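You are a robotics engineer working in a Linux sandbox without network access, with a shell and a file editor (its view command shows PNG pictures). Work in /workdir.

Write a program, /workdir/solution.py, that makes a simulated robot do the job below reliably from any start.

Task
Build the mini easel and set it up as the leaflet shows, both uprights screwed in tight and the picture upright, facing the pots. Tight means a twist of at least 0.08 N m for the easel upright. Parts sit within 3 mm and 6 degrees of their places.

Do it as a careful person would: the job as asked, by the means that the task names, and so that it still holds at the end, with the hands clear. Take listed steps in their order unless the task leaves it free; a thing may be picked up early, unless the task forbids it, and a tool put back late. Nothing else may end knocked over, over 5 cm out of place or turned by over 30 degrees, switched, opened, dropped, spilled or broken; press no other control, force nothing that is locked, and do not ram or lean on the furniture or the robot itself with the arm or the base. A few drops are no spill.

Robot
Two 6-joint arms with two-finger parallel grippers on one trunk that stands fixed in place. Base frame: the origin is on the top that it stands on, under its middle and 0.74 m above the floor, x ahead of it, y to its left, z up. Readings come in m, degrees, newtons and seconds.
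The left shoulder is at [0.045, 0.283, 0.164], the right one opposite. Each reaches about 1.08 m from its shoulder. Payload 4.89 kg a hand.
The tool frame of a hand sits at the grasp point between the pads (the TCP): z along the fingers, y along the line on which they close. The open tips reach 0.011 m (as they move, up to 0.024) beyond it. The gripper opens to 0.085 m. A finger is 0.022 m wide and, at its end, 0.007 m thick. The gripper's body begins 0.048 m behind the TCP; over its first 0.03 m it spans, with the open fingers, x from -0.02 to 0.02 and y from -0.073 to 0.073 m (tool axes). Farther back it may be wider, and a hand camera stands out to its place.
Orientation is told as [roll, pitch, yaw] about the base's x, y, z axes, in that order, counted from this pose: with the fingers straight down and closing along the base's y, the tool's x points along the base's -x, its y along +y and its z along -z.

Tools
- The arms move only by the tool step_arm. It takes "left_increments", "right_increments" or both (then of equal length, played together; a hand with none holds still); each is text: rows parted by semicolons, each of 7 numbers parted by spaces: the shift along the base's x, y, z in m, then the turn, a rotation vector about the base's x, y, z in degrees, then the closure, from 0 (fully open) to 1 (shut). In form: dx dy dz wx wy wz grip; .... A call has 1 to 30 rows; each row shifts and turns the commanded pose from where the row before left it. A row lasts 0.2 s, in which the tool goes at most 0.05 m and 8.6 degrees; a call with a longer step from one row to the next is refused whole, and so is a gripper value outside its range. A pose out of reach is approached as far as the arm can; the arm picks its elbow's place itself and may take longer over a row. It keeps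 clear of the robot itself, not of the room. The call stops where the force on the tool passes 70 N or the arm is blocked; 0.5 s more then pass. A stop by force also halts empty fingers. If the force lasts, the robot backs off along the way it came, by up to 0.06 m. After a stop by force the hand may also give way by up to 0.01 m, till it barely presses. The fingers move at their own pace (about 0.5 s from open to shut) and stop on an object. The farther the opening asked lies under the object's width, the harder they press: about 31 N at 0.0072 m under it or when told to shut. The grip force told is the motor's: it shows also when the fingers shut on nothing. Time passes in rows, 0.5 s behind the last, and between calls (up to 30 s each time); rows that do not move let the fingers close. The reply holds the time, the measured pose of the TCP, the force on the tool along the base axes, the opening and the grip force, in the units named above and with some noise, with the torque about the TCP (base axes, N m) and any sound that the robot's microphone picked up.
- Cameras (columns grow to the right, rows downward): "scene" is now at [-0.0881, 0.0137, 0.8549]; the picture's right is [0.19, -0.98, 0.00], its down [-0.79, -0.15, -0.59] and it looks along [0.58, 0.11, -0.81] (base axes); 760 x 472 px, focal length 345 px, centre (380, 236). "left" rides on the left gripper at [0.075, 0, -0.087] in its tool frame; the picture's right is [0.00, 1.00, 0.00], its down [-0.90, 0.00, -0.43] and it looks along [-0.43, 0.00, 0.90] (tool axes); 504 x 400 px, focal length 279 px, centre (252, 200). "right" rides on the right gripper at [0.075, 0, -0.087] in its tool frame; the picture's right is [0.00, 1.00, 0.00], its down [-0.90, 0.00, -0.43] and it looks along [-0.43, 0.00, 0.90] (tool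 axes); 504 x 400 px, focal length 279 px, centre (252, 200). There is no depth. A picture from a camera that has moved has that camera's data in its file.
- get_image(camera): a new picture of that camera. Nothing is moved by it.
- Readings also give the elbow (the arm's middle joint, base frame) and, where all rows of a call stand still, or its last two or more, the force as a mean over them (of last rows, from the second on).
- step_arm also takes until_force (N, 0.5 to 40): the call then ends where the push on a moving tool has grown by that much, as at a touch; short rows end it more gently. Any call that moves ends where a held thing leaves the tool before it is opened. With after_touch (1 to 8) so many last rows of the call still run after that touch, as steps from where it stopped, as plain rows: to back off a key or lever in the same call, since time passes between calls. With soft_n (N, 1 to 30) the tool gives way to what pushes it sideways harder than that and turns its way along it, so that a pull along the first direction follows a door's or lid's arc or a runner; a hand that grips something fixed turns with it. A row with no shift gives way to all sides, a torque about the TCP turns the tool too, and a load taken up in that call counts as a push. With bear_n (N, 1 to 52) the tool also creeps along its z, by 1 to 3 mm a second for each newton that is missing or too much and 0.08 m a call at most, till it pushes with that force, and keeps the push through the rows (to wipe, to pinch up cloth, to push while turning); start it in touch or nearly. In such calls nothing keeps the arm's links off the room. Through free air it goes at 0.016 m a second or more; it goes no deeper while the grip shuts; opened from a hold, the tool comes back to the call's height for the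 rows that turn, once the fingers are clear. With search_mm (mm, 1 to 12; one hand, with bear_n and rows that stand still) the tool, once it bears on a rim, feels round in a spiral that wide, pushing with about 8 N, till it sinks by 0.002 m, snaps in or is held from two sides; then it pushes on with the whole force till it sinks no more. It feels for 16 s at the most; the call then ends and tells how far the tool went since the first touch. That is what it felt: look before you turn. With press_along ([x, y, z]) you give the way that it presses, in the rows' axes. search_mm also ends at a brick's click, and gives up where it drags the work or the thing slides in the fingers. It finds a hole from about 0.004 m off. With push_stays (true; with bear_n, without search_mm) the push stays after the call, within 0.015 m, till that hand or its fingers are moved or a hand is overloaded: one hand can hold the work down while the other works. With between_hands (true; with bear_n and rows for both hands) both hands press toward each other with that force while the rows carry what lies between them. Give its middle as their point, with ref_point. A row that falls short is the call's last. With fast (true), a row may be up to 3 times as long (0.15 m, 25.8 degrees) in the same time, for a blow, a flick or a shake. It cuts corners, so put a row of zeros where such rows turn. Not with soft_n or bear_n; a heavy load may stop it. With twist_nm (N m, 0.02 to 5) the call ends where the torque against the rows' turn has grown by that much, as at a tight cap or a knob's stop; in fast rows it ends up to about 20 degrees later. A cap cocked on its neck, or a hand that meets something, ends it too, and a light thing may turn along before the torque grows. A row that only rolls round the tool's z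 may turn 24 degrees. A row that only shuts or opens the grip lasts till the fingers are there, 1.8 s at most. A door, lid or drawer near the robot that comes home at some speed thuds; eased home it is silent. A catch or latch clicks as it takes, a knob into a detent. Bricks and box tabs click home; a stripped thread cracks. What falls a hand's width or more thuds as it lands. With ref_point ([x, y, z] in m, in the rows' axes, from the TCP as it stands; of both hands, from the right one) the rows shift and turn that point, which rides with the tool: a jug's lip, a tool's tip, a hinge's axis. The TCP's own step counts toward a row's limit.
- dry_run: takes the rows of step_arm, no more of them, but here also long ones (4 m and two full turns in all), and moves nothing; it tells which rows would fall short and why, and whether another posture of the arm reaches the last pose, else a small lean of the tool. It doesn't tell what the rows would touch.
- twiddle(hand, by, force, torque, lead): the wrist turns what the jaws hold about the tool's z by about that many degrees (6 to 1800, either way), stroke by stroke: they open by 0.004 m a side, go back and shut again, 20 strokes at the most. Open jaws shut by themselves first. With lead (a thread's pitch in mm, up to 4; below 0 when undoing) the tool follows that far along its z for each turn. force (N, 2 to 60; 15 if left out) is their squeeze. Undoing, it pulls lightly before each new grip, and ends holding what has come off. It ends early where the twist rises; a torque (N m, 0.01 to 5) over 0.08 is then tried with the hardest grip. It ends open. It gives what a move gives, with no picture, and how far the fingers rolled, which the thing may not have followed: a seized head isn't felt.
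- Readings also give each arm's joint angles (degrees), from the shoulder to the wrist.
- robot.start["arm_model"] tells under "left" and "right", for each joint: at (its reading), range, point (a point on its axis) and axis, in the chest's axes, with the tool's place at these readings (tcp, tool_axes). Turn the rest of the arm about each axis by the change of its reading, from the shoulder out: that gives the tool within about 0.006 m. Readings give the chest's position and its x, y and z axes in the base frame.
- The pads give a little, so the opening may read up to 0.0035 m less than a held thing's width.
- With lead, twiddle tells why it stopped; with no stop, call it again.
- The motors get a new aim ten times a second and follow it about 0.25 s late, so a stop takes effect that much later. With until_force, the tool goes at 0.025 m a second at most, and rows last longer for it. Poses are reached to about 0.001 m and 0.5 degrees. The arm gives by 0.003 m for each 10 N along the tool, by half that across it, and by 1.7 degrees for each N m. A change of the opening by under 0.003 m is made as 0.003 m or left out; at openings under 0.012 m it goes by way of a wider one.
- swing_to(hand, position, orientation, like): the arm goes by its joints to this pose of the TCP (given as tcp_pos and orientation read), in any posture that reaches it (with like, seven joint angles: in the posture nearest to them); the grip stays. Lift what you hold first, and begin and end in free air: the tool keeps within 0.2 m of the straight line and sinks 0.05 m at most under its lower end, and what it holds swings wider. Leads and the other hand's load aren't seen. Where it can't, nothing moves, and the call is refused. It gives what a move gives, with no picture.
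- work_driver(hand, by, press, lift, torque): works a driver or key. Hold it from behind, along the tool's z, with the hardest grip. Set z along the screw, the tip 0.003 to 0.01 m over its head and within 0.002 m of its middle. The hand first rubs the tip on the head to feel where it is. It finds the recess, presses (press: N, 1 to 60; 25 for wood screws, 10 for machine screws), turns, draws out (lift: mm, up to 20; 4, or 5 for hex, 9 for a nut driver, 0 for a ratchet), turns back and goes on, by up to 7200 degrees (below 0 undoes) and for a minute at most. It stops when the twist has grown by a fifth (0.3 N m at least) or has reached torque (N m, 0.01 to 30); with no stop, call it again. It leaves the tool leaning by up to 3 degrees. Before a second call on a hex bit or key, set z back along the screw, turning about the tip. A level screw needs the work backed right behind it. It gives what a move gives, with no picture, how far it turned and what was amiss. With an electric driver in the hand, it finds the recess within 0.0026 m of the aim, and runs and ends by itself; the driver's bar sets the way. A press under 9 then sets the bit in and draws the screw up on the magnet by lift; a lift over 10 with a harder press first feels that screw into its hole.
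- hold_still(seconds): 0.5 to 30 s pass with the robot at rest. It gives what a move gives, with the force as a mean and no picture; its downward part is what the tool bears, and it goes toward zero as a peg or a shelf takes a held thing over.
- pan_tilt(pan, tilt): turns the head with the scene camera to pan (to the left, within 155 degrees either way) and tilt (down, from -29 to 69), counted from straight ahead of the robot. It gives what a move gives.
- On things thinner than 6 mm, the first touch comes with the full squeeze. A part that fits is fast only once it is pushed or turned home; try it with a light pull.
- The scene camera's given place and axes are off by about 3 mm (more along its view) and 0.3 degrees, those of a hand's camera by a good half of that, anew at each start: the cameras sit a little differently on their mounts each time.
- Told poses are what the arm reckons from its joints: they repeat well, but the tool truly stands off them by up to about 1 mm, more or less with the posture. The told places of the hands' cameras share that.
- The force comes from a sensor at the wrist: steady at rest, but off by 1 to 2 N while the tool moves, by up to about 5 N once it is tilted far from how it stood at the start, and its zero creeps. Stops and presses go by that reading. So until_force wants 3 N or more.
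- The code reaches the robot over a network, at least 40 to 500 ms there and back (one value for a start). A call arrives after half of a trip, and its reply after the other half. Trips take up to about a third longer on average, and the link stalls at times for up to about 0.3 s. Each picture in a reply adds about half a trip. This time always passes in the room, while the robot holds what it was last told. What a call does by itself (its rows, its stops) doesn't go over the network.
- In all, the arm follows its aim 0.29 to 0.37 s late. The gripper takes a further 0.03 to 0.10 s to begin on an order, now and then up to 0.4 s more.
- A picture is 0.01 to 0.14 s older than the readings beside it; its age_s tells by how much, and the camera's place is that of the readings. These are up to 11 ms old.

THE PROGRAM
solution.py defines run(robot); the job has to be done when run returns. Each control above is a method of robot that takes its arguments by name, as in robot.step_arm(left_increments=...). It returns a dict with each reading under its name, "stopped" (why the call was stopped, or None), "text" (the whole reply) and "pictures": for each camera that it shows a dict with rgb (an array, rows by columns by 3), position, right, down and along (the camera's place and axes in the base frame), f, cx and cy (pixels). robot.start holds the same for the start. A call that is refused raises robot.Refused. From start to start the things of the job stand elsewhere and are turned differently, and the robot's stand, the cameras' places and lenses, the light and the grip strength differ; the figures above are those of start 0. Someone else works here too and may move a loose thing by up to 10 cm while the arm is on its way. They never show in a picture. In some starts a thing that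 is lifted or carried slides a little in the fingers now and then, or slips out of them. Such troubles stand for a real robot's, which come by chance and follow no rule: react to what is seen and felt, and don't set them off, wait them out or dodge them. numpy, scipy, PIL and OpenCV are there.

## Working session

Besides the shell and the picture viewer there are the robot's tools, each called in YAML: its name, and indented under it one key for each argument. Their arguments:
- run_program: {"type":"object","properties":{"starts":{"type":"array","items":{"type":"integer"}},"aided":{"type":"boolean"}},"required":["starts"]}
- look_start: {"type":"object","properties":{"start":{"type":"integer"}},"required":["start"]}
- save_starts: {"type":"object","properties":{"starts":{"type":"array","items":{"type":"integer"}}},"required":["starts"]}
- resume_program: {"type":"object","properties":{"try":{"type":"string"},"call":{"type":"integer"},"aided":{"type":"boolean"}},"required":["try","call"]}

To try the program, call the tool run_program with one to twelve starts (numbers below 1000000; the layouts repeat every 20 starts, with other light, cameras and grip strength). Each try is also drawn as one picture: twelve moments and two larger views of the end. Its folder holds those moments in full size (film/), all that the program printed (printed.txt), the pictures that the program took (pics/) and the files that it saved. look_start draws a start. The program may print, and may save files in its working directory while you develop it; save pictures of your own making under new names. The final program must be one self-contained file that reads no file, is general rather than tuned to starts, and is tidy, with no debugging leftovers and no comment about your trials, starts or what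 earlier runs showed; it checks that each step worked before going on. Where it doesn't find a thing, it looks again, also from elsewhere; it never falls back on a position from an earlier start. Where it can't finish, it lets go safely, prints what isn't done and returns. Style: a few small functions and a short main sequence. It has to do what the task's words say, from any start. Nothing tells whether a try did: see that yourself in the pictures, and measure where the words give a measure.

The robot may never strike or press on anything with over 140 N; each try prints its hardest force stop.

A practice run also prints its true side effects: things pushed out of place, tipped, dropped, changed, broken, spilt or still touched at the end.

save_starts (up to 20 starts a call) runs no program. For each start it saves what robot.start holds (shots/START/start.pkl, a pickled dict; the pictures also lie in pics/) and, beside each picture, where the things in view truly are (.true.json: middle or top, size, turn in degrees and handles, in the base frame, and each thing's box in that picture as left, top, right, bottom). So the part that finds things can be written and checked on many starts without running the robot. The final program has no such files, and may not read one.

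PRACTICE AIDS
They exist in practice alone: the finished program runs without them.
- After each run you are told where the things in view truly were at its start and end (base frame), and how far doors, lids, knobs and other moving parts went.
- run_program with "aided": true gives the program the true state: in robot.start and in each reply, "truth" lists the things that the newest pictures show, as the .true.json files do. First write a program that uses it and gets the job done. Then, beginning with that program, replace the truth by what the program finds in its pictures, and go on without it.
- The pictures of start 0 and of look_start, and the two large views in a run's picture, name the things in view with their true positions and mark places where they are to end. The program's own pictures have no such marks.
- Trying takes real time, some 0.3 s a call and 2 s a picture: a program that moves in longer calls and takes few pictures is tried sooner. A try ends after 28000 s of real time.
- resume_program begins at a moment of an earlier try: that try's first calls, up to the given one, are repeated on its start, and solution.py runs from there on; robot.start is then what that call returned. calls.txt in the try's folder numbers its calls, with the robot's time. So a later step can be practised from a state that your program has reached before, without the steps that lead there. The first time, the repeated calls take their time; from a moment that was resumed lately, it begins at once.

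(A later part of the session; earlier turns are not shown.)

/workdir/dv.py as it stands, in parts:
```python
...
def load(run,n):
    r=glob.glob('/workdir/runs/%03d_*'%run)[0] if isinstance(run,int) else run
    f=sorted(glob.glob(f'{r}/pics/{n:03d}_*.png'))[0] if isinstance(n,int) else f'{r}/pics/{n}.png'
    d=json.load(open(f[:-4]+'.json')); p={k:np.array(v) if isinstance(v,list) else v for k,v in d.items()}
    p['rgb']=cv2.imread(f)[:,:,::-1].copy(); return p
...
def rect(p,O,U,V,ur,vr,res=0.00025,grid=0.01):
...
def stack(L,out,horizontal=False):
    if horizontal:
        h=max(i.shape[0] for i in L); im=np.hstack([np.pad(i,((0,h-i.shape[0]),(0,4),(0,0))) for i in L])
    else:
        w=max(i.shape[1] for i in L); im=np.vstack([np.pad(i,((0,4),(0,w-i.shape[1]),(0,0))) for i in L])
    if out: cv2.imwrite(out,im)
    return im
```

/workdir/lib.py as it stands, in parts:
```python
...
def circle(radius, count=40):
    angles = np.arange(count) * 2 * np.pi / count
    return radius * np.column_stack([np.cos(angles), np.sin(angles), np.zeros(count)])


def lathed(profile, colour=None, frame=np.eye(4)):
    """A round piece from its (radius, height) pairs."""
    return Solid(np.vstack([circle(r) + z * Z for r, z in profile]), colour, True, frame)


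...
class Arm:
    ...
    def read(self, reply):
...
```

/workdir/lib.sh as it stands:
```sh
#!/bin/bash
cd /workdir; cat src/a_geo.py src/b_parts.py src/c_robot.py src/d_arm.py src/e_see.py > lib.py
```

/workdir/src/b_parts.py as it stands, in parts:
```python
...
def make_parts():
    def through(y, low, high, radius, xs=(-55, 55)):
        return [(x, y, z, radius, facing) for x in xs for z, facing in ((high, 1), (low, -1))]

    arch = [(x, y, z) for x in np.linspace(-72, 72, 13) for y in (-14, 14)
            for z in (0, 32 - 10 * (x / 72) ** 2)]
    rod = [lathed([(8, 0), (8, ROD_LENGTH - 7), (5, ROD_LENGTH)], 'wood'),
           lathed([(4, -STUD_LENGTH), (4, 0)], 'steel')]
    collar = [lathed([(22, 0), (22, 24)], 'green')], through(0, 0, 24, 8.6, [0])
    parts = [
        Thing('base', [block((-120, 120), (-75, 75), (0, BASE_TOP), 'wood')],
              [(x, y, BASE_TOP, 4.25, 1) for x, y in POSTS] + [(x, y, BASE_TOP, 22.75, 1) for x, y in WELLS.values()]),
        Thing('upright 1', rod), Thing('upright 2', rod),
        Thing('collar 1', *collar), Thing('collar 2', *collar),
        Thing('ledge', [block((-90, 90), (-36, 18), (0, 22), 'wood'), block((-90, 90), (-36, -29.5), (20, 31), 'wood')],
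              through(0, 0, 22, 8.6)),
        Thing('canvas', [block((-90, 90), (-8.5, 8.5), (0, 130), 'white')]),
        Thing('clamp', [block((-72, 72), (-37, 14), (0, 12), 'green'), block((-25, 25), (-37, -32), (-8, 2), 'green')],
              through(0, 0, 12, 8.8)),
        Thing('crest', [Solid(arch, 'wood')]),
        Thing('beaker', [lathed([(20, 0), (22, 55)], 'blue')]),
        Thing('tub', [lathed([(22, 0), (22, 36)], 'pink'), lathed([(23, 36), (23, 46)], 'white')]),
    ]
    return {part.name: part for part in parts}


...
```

View /workdir/view/a.png

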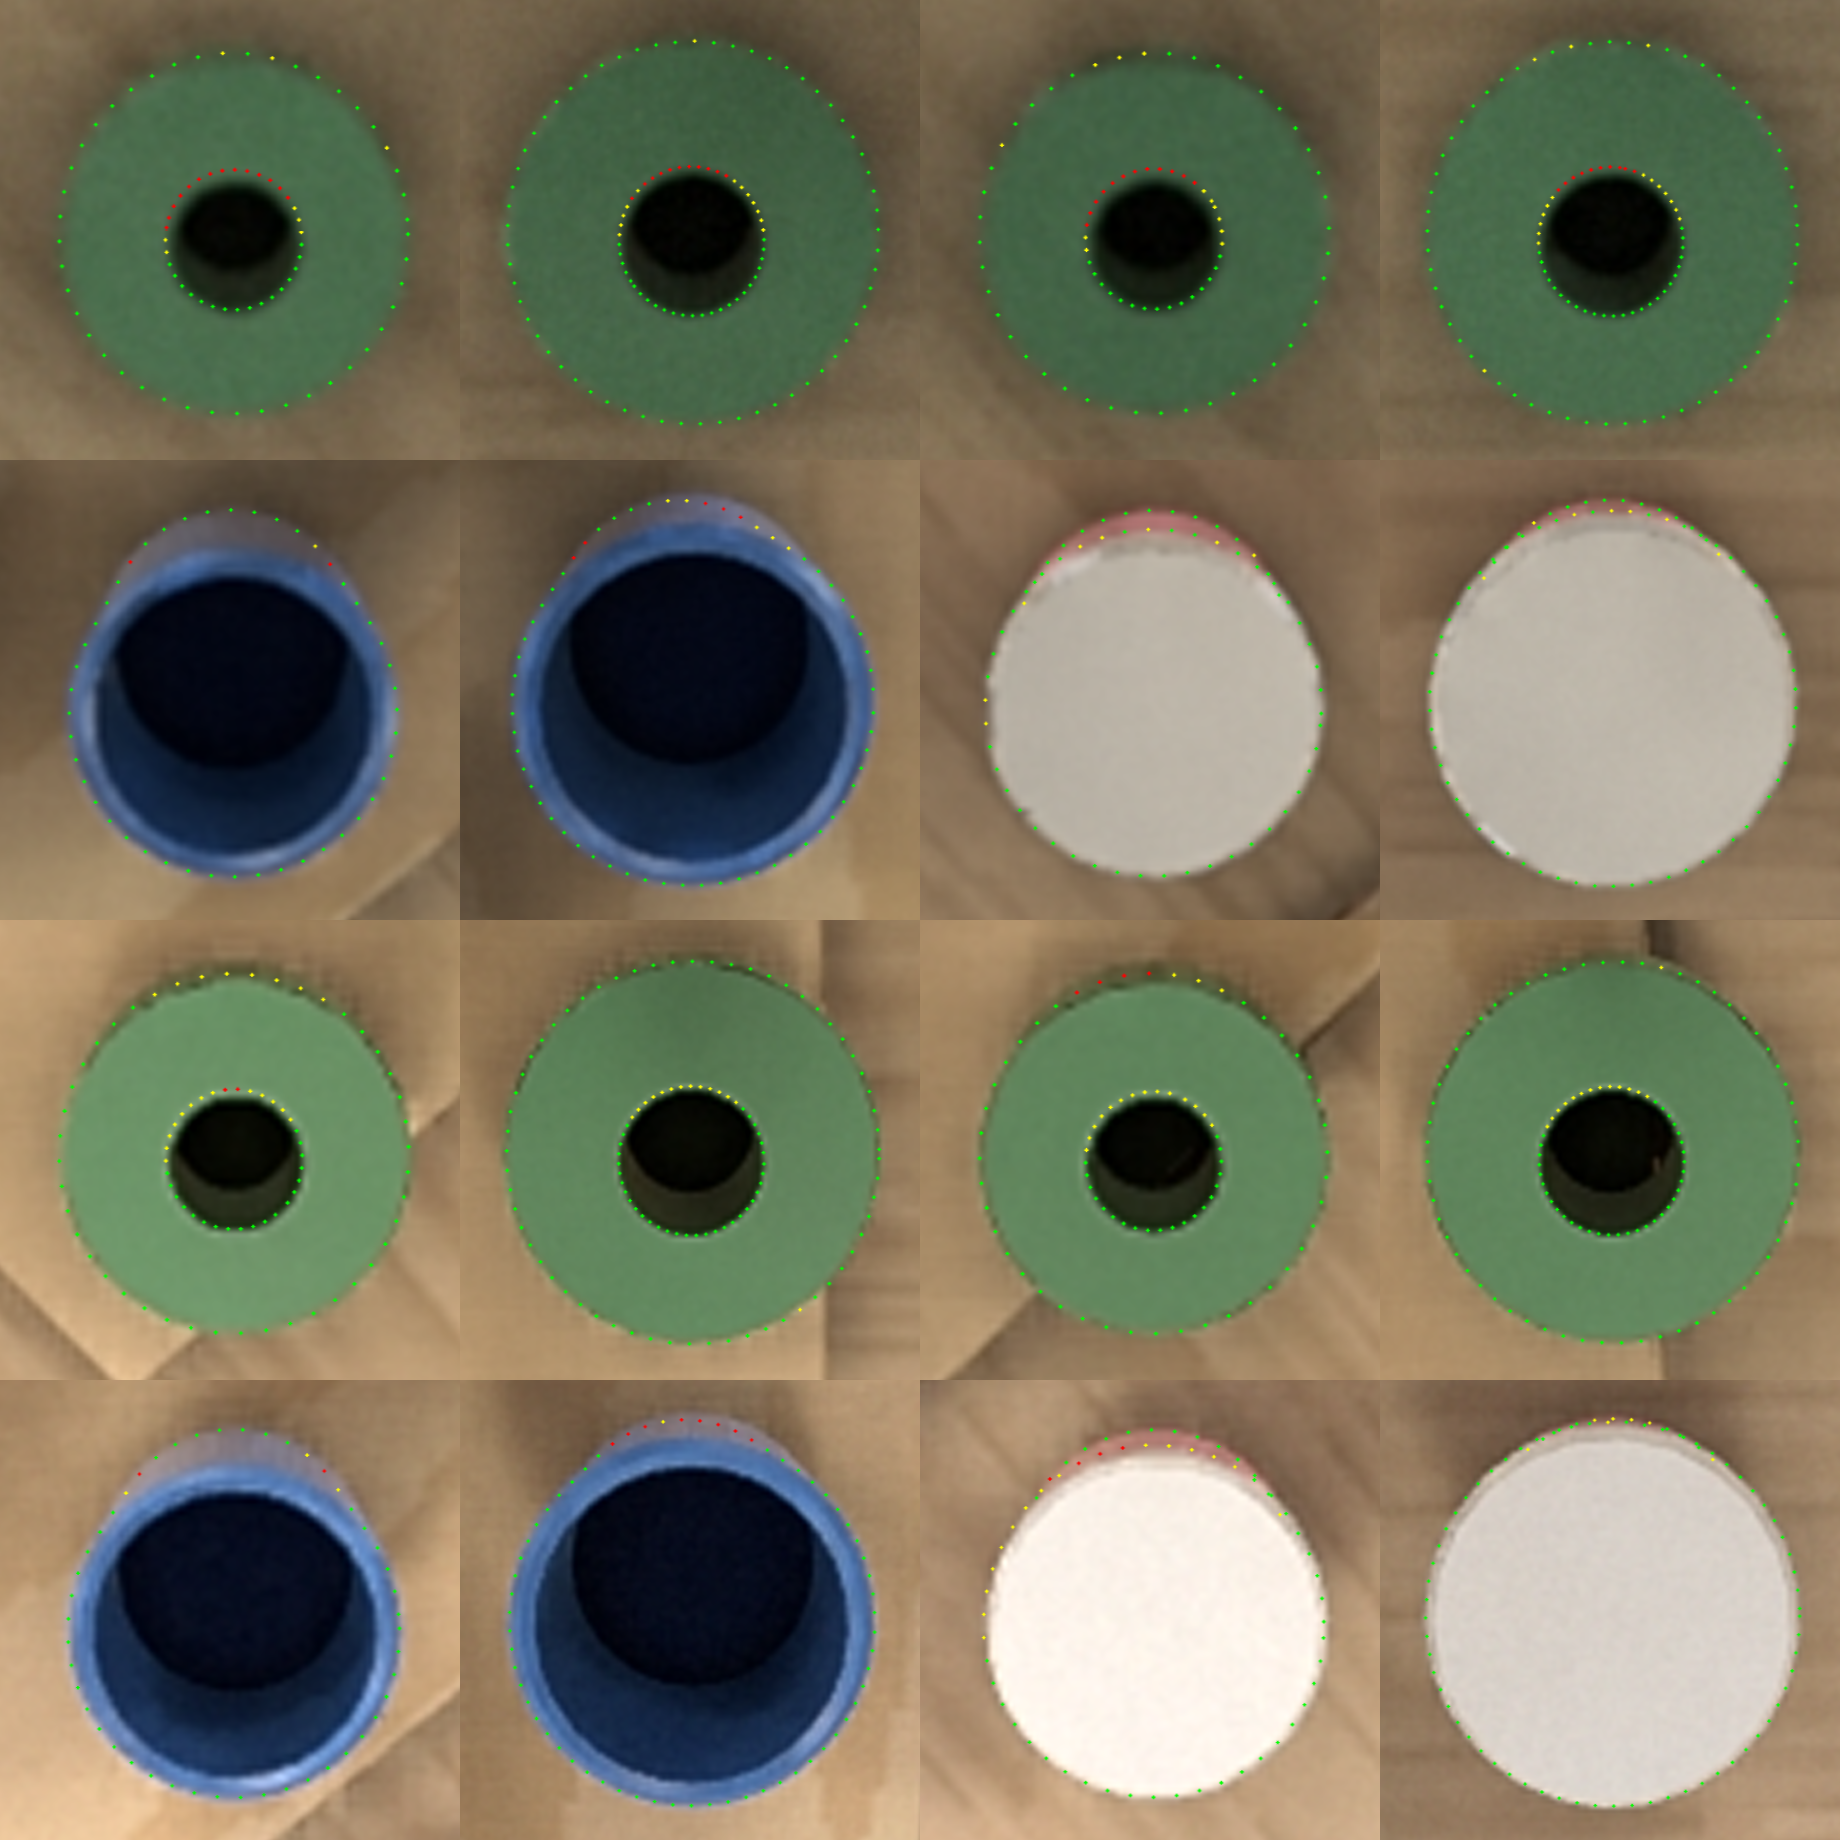

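```bash
cd /workdir; cat > t3.py <<'EOF'
from dv2 import *
import dv
def side(run,n,c,ur,vr,res=0.00012,U=None):
    p=dv.load(run,n); c=np.array(c)/1000; d=c-p['position']; d[2]=0; d/=np.linalg.norm(d)
    U=np.cross(d,[0,0,1]) if U is None else np.array(U)
    return dv.rect(p,[c[0],c[1],0],U,[0,0,-1],np.array(ur)/1000,np.array(vr)/1000,res,0.01)
if __name__=='__main__':
    L=[side(4,11,(485,-504,0),(-32,32),(-50,20)),side(4,49,(500,334,0),(-32,32),(-80,-10)),side(4,40,(634,328,0),(-32,32),(-70,0)),
       side(4,47,(500,334,0),(-32,32),(-75,-5)),side(4,42,(634,328,0),(-32,32),(-75,-5)),side(4,45,(634,328,0),(-32,32),(-75,-5))]
    M=[side(4,40,(531,233,0),(-85,85),(-70,0),0.0002,(1,0,0)),side(4,38,(531,233,0),(-85,85),(-70,0),0.0002,(1,0,0))]
    dv.stack([dv.stack(L[:3],None,True),dv.stack(L[3:],None,True),dv.stack(M,None,True)],'view/a.png')
EOF
python3 t3.py
```

```text
(no output)
```

View /workdir/view/a.png

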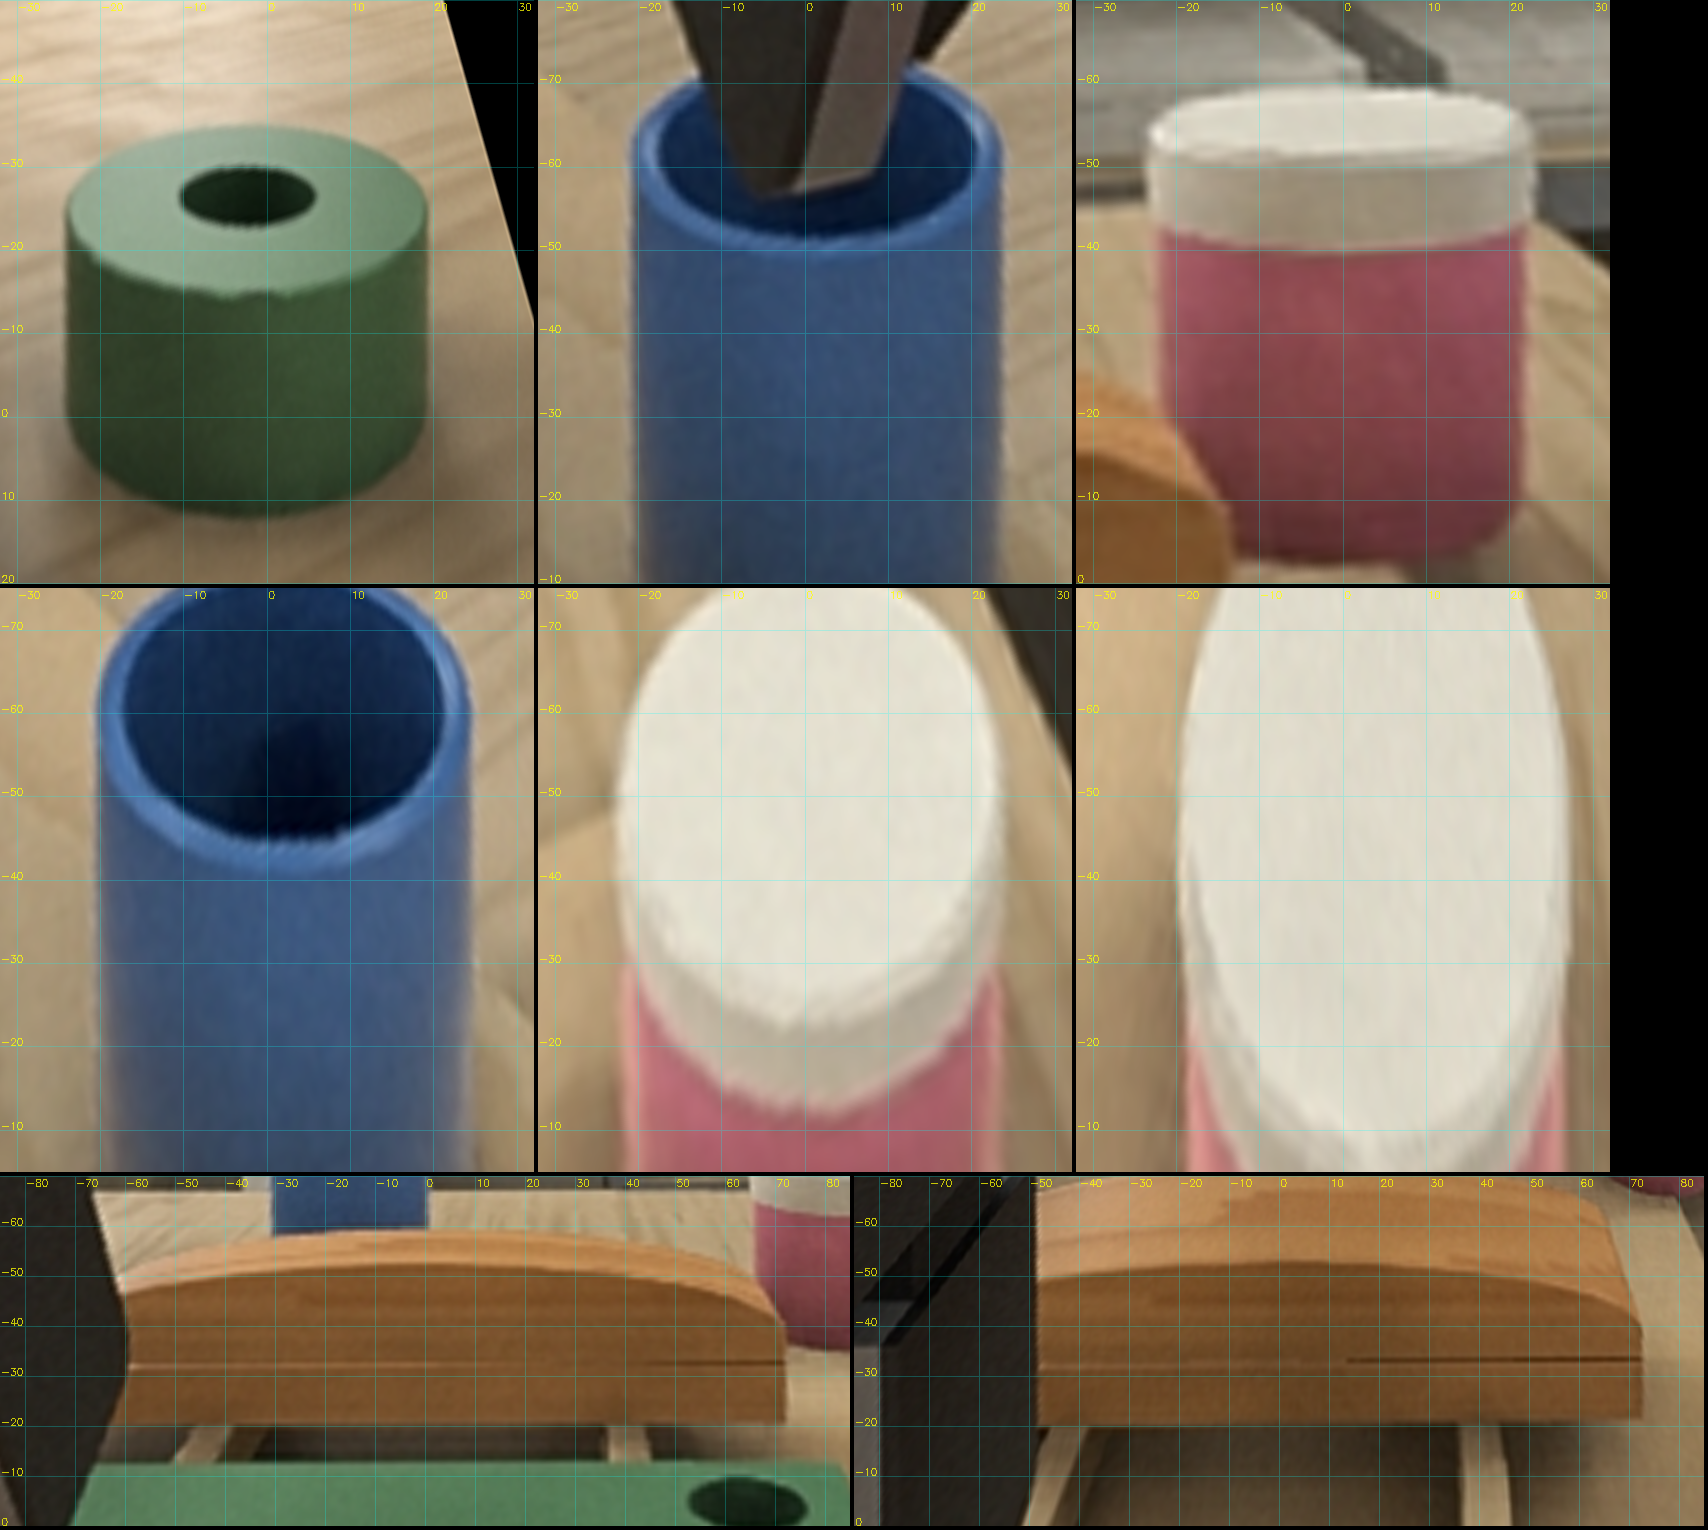

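```bash
cd /workdir; python3 - <<'EOF'
import re
s=open('src/b_parts.py').read()
s=s.replace("""    arch = [(x, y, z) for x in np.linspace(-72, 72, 13) for y in (-14, 14)
            for z in (0, 32 - 10 * (x / 72) ** 2)]""","""    arch = [(x, y, z) for x, height, _ in circle(72)[:21] for y in (-14, 14) for z in (0, 16 + height * 16 / 72)]""")
s=s.replace("lathed([(20, 0), (22, 55)], 'blue')])","lathed([(21, 0), (22, 1.5), (22, 55)], 'blue')], [(0, 0, 55, 19, 1)])")
s=s.replace("lathed([(22, 0), (22, 36)], 'pink'), lathed([(23, 36), (23, 46)], 'white')","lathed([(21, 0), (22, 1.5), (22, 35)], 'pink'), lathed([(23, 35), (23, 45), (21.5, 46.5)], 'white')")
s=s.replace("through(0, 0, 24, 8.6, [0])","through(0, 0, 24, 8.3, [0])")
open('src/b_parts.py','w').write(s)
EOF
./lib.sh; python3 t2.py ledge,crest,clamp,canvas 104 101 103 102 100 106
```

```text
left [-0.48 -0.63 -3.12  0.03  0.   -0.03] [ 0.51 -0.72 -0.05]
right [ 0.45  2.28 -0.57 -0.04 -0.08 -0.11] [-0.9  -0.38 -0.04]
104 ledge [1. 1.] err [-0.96 -0.8  -1.2 ] yaw 180.0/-180 lean 0.5/0
104 canvas [1. 0.] err [ 0.79 -0.39 -1.79] yaw 91.9/92 lean 0.5/0
104 clamp [0.96 0.92] err [ 0.96 -1.12 -0.87] yaw 105.2/105 lean 1.9/2
104 crest [1. 0.] err [ 0.56 -0.24 -0.39] yaw -178.1/-178 lean 0.6/0
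left [ 1.68 -1.9   2.1  -0.04  0.02  0.02] [-0.14  0.58  0.06]
right [ 0.02 -0.26 -2.07 -0.    0.06  0.04] [-1.55  0.82 -0.04]
101 ledge [0.98 0.98] err [-0.88 -0.08 -1.1 ] yaw -176.5/-177 lean 2.1/0
101 canvas [1. 0.] err [ 0.86 -0.68 -1.96] yaw 90.1/90 lean 0.5/0
101 clamp [0.94 1.  ] err [0.23 0.22 0.06] yaw -89.8/-90 lean 7.4/7
101 crest [1. 0.] err [ 0.48 -0.3  -0.21] yaw -179.9/180 lean 1.3/0
left [ 1.16 -0.36  0.27  0.04  0.06 -0.02] [0.05 0.46 0.01]
right [-1.44 -1.33 -1.13  0.11 -0.05  0.1 ] [ 1.86 -0.85  0.  ]
103 ledge [0.98 0.95] err [ 1.26 -1.06 -1.58] yaw 180.0/180 lean 0.9/0
103 canvas [1. 0.] err [ 0.52  0.45 -0.75] yaw 89.9/90 lean 0.6/0
103 clamp [1. 1.] err [-0.44  0.61 -0.2 ] yaw 81.1/81 lean 7.7/7
103 crest [0.99 0.  ] err [-0.16  0.43  0.37] yaw 179.9/180 lean 0.7/0
left [-0.22  1.4   0.69 -0.12  0.03 -0.12] [0.63 0.64 0.01]
right [ 0.58  0.12  0.64  0.01 -0.1   0.02] [-1.15 -0.45  0.01]
102 ledge [0.98 0.99] err [-1.56  0.07 -1.25] yaw -178.9/-179 lean 0.4/0
102 canvas [0.99 0.  ] err [ 0.92 -0.33 -1.07] yaw 95.8/96 lean 0.4/0
102 clamp [1.   0.99] err [ 0.77  0.12 -0.84] yaw 5.8/6 lean 0.4/0
102 crest [0.98 0.  ] err [-0.13  0.09  0.12] yaw -174.2/-174 lean 1.1/0
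left [-0.32 -0.44 -1.08  0.04 -0.03 -0.01] [-0.6   0.45 -0.02]
right [-0.75 -0.34 -2.87 -0.08 -0.01  0.12] [-0.1   1.16 -0.05]
100 ledge [0.99 0.99] err [ 0.88  0.45 -0.57] yaw 176.7/177 lean 1.0/0
100 canvas [1. 0.] err [-0.85 -0.06 -0.46] yaw 96.4/96 lean 0.7/0
left [ 0.55 -0.3  -1.44 -0.05  0.05  0.07] [-0.14 -1.35 -0.03]
106 canvas [1. 0.] err [-1.64 -1.26 -1.38] yaw 88.2/88 lean 0.9/0
106 clamp [1. 1.] err [-0.92 -1.17 -0.66] yaw -175.9/-176 lean 32.7/32
106 crest [1. 0.] err [-0.1  -0.46 -0.96] yaw 178.2/178 lean 1.3/0
```

View /workdir/view/a.png

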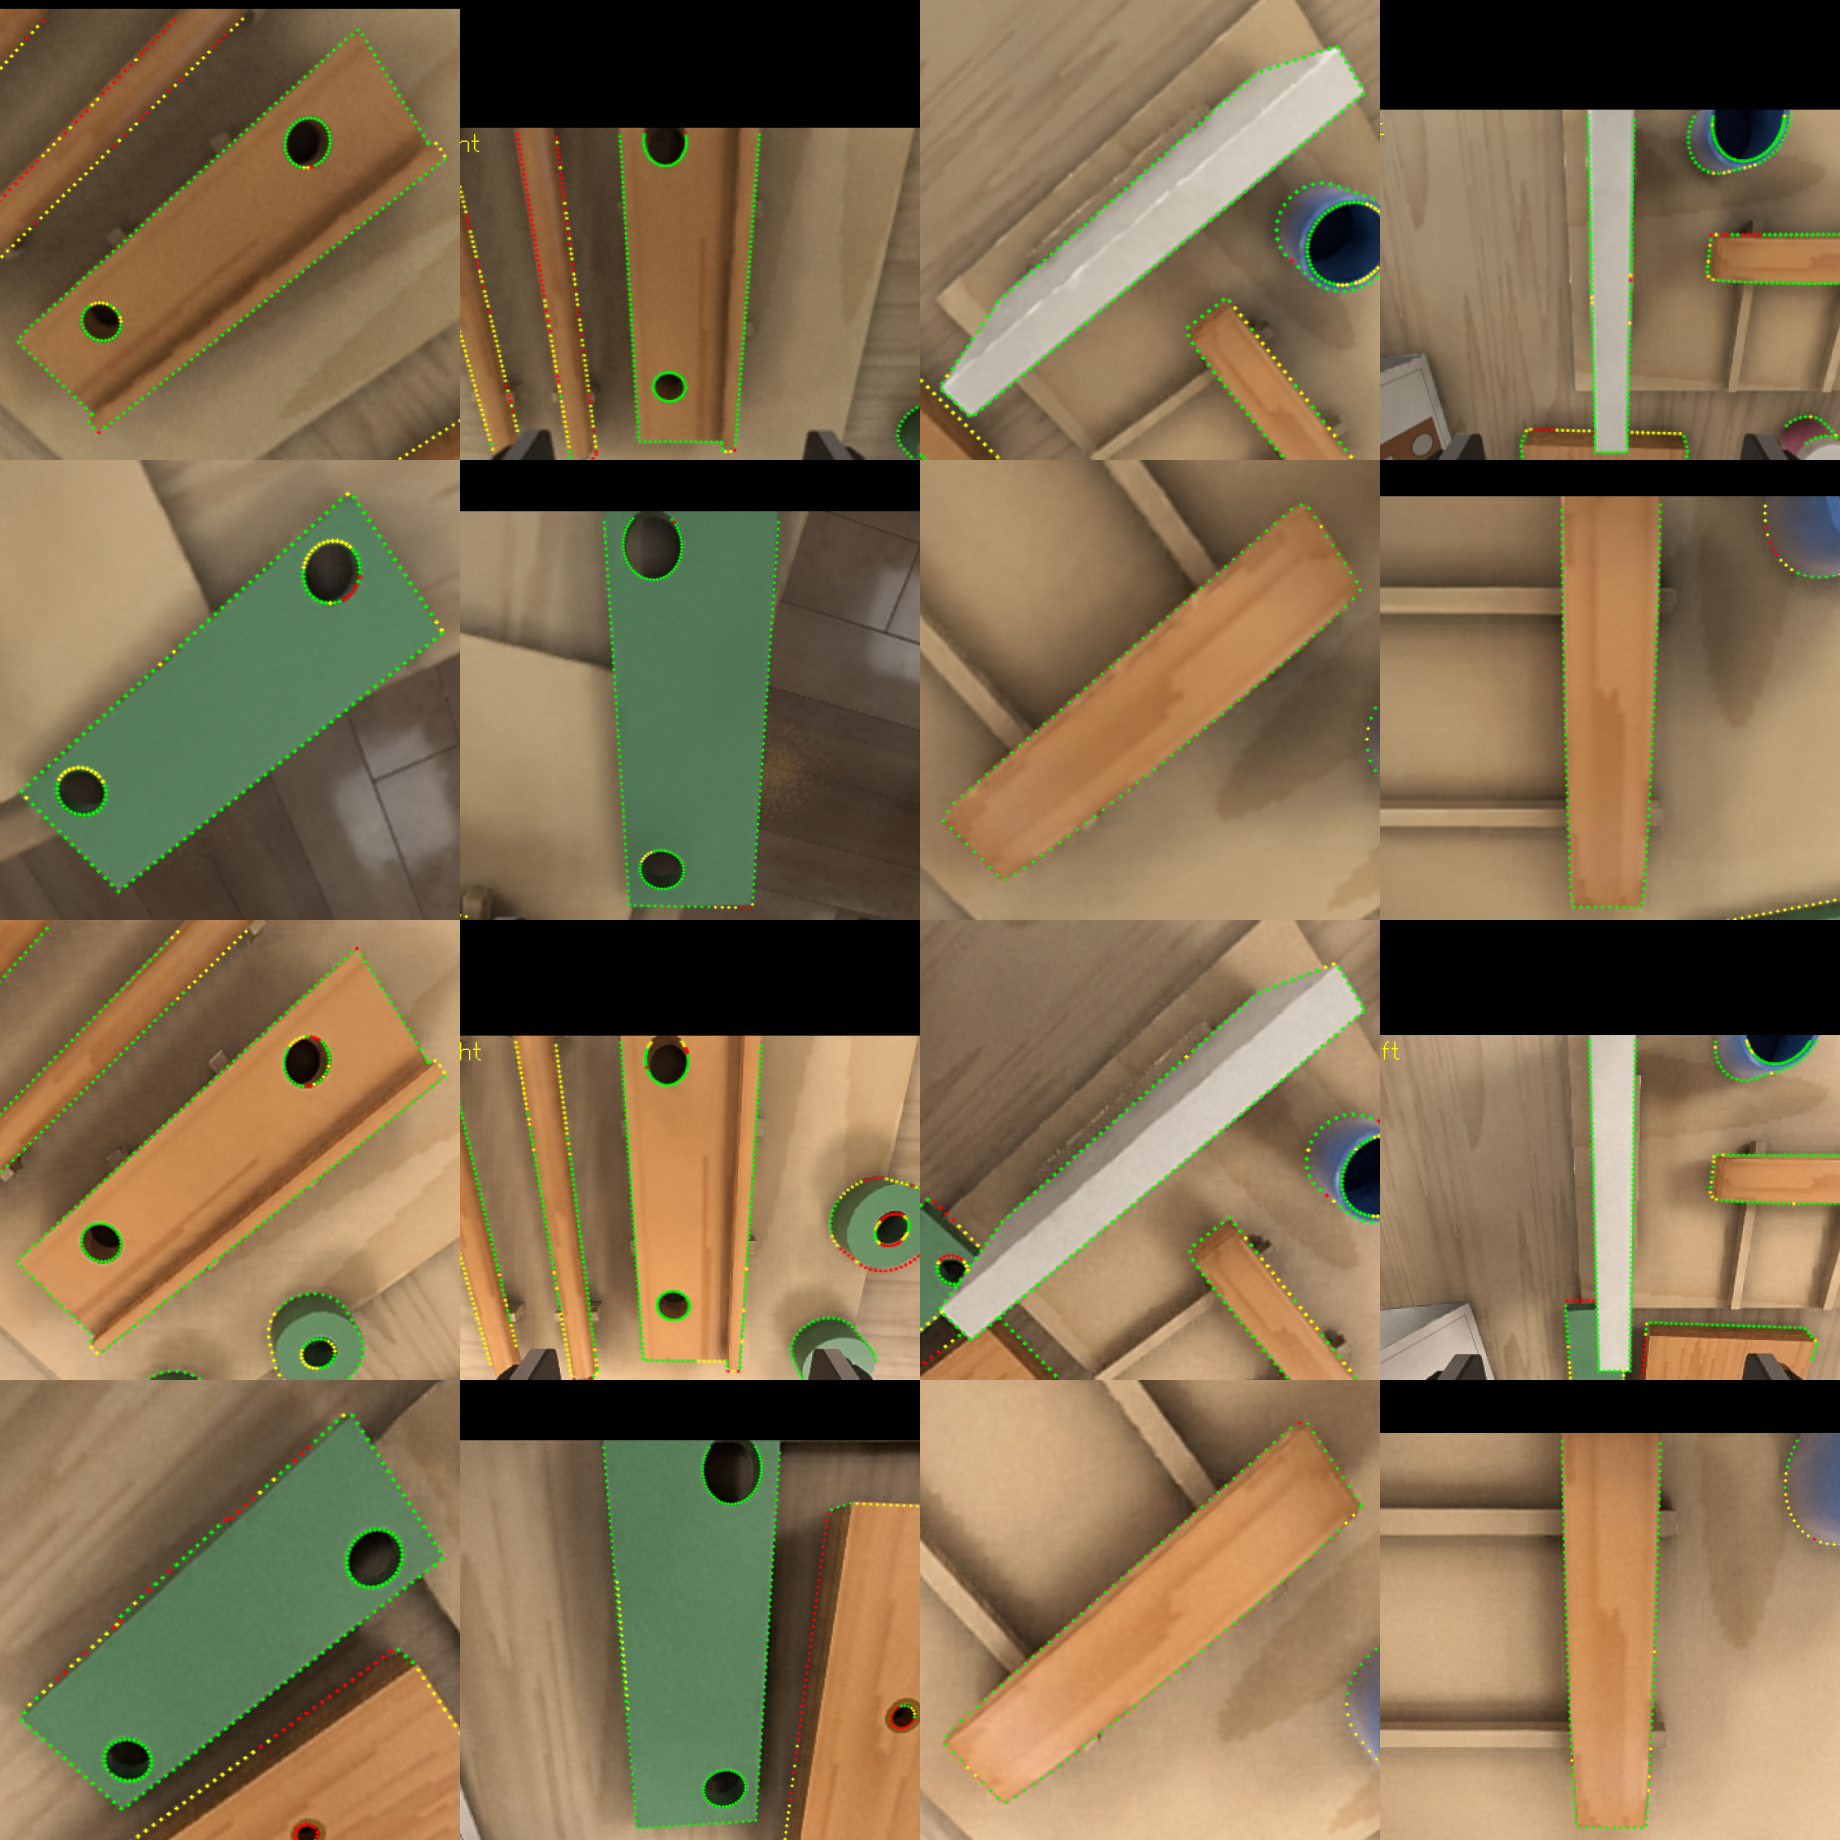

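```bash
cd /workdir; ls; ls src; cat src/a_geo.py src/b_parts.py
```

```text
all_truth.txt
base0.py
base1.py
dv.py
dv2.py
kin.py
lib.py
lib.sh
m.sh
mock0.py
mont.py
pics
runs
shots
solution.py
src
start0
t1.py
t2.py
t3.py
view
a_geo.py
b_parts.py
c_robot.py
d_arm.py
e_see.py
x_collect.py
x_room.py
"""Builds the mini easel of the leaflet with two arms.

Lengths are in mm, angles in degrees, and a pose is a 4 x 4 matrix in the robot's base frame.
Every part has a shape model. It is found by its colour, measured by fitting the model's
outline to the pictures, and moved along paths that are checked against all other models.
"""
from functools import lru_cache
from itertools import product

import cv2
import numpy as np
from scipy.spatial import ConvexHull
from scipy.spatial.transform import Rotation

X, Y, Z = np.eye(3)
inv = np.linalg.inv


class Trouble(Exception):
    """A step did not go as planned."""


# ---------------------------------------------------------------- poses

def unit(v):
    return v / np.maximum(np.linalg.norm(v, axis=-1, keepdims=True), 1e-9)


def pose(rotation=np.eye(3), position=(0, 0, 0)):
    out = np.eye(4)
    out[:3, :3], out[:3, 3] = rotation, position
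    return out


def shift(x=0, y=0, z=0):
    return pose(position=(x, y, z))


def turn(axis, angle):
    return pose(Rotation.from_rotvec(axis * angle, degrees=True).as_matrix())


def axes(z, x, position=(0, 0, 0)):
    """The pose with this z axis and an x axis as near to x as can be."""
    z = unit(np.array(z, float))
    x = unit(x - np.dot(x, z) * z)
    return pose(np.column_stack([x, np.cross(z, x), z]), position)


def nudge(step):
    """The pose of a shift (first three numbers) and a rotation vector (last three)."""
    return pose(Rotation.from_rotvec(step[3:], degrees=True).as_matrix(), step[:3])


def as_step(frame):
    return np.r_[frame[:3, 3], Rotation.from_matrix(frame[:3, :3]).as_rotvec(degrees=True)]


def between(start, end):
    """The shift and the turn from one pose to another, along the base's axes."""
    return as_step(pose(end[:3, :3] @ start[:3, :3].T, end[:3, 3] - start[:3, 3]))


def apply(frame, points):
    return np.asarray(points, float) @ np.swapaxes(frame[..., :3, :3], -1, -2) + frame[..., None, :3, 3]


def lean(frame):
    return np.degrees(np.arccos(np.clip(frame[2, 2], -1, 1)))


def heading(frame):
    return np.degrees(np.arctan2(frame[1, 0], frame[0, 0]))


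DOWN = pose(np.diag([-1.0, 1.0, -1.0]))


# ---------------------------------------------------------------- shapes

class Solid:
    """A convex piece of a thing, given by its corners."""

    def __init__(self, corners, colour=None, is_round=False, frame=np.eye(4)):
        corners = np.array(corners, float)
        low, high = corners.min(0), corners.max(0)
        self.corners, self.colour, self.is_round = apply(frame, corners), colour, is_round
        self.planes = np.unique(ConvexHull(self.corners).equations.round(5), axis=0)
        self.frame, self.half = frame @ shift(*(low + high) / 2), (high - low) / 2

    def distance(self, frame, points):
        """Signed distance of points from the box or cylinder that encloses this piece."""
        local = np.abs(apply(inv(frame @ self.frame), points))
        x, y, z = (local[..., i] - self.half[i] for i in range(3))
        if self.is_round:
            x = np.hypot(local[..., 0], local[..., 1]) - self.half[0]
            y = np.minimum(x, 0)
        outside = np.sqrt(np.maximum(x, 0) ** 2 + np.maximum(y, 0) ** 2 + np.maximum(z, 0) ** 2)
        return outside + np.minimum(np.maximum(np.maximum(x, y), z), 0)

    def hides(self, frame, eye, points):
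        """Which of the points lie behind this piece, seen from the eye."""
        eye, points = apply(inv(frame), [eye])[0], apply(inv(frame), points)
        start = self.planes[:, :3] @ eye + self.planes[:, 3] + 0.3
        rate = (points - eye) @ self.planes[:, :3].T
        cross = -start / np.where(np.abs(rate) < 1e-9, 1e-9, rate)
        enter = np.where(rate < -1e-9, cross, 0).max(1)
        leave = np.where(rate >= -1e-9, cross, 1).min(1)
        return np.maximum(enter, 0) < np.minimum(leave, 1)

    def skin(self, gap=8):
        """Points on the enclosing box or cylinder."""
        grid = [np.linspace(-1, 1, int(np.ceil(2 * h / gap)) + 1) for h in self.half]
        points = np.array(list(product(*grid)))
        points = points[np.abs(points).max(1) == 1]
        if self.is_round:
            points[:, :2] = unit(points[:, :2]) * np.abs(points[:, :2]).max(1, keepdims=True)
        return apply(self.frame, points * self.half)


def block(xs, ys, zs, colour=None, frame=np.eye(4)):
    return Solid(list(product(xs, ys, zs)), colour, frame=frame)


def circle(radius, count=40):
    angles = np.arange(count) * 2 * np.pi / count
    return radius * np.column_stack([np.cos(angles), np.sin(angles), np.zeros(count)])


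def lathed(profile, colour=None, frame=np.eye(4)):
    """A round piece from its (radius, height) pairs."""
    return Solid(np.vstack([circle(r) + z * Z for r, z in profile]), colour, True, frame)


class Thing:
    """A rigid thing: its pieces, the rims of its holes (x, y, z, radius, facing) and its pose."""

    def __init__(self, name, solids, holes=()):
        self.name, self.solids, self.holes, self.pose = name, solids, holes, None
        self.corners = np.vstack([solid.corners for solid in solids])
        self.middle = (self.corners.min(0) + self.corners.max(0)) / 2
        self.radius = np.linalg.norm(self.corners - self.middle, axis=1).max()

    def centre(self):
        return apply(self.pose, [self.middle])[0]

    def skin(self):
        return np.vstack([solid.skin() for solid in self.solids])


# The parts have their origin underneath and stand as in the finished easel, whose front is -y.
POSTS = [(-55, 45), (55, 45)]
WELLS = {'beaker': (-75, -40), 'tub': (75, -40)}
BASE_TOP, ROD_LENGTH, STUD_LENGTH, PITCH = 26, 223, 6, 1.25


def make_parts():
    def through(y, low, high, radius, xs=(-55, 55)):
        return [(x, y, z, radius, facing) for x in xs for z, facing in ((high, 1), (low, -1))]

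    arch = [(x, y, z) for x, height, _ in circle(72)[:21] for y in (-14, 14) for z in (0, 16 + height * 16 / 72)]
    rod = [lathed([(8, 0), (8, ROD_LENGTH - 7), (5, ROD_LENGTH)], 'wood'),
           lathed([(4, -STUD_LENGTH), (4, 0)], 'steel')]
    collar = [lathed([(22, 0), (22, 24)], 'green')], through(0, 0, 24, 8.3, [0])
    parts = [
        Thing('base', [block((-120, 120), (-75, 75), (0, BASE_TOP), 'wood')],
              [(x, y, BASE_TOP, 4.25, 1) for x, y in POSTS] + [(x, y, BASE_TOP, 22.75, 1) for x, y in WELLS.values()]),
        Thing('upright 1', rod), Thing('upright 2', rod),
        Thing('collar 1', *collar), Thing('collar 2', *collar),
        Thing('ledge', [block((-90, 90), (-36, 18), (0, 22), 'wood'), block((-90, 90), (-36, -29.5), (20, 31), 'wood')],
              through(0, 0, 22, 8.6)),
        Thing('canvas', [block((-90, 90), (-8.5, 8.5), (0, 130), 'white')]),
        Thing('clamp', [block((-72, 72), (-37, 14), (0, 12), 'green'), block((-25, 25), (-37, -32), (-8, 2), 'green')],
              through(0, 0, 12, 8.8)),
        Thing('crest', [Solid(arch, 'wood')]),
        Thing('beaker', [lathed([(21, 0), (22, 1.5), (22, 55)], 'blue')], [(0, 0, 55, 19, 1)]),
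        Thing('tub', [lathed([(21, 0), (22, 1.5), (22, 35)], 'pink'), lathed([(23, 35), (23, 45), (21.5, 46.5)], 'white')]),
    ]
    return {part.name: part for part in parts}


PANEL = shift(0, -96.5, 0) @ turn(X, 60)


def make_leaflet():
    return Thing('leaflet', [block((-210, 210), (0, 305), (-3, 0), 'white', PANEL),
                             block((-210, 210), (-96.5, 96.5), (0, 3), 'white')])


def make_table():
    return Thing('table', [block((-400, 400), (-600, 600), (-2, 0), 'table')])


def make_post():
    """The post and the low wall that stand at the table's right edge, in the table's frame."""
    return Thing('post', [block((-114, 19), (-750, -614), (-100, 1000)), block((-150, 80), (-1000, -720), (-100, 330))])
```

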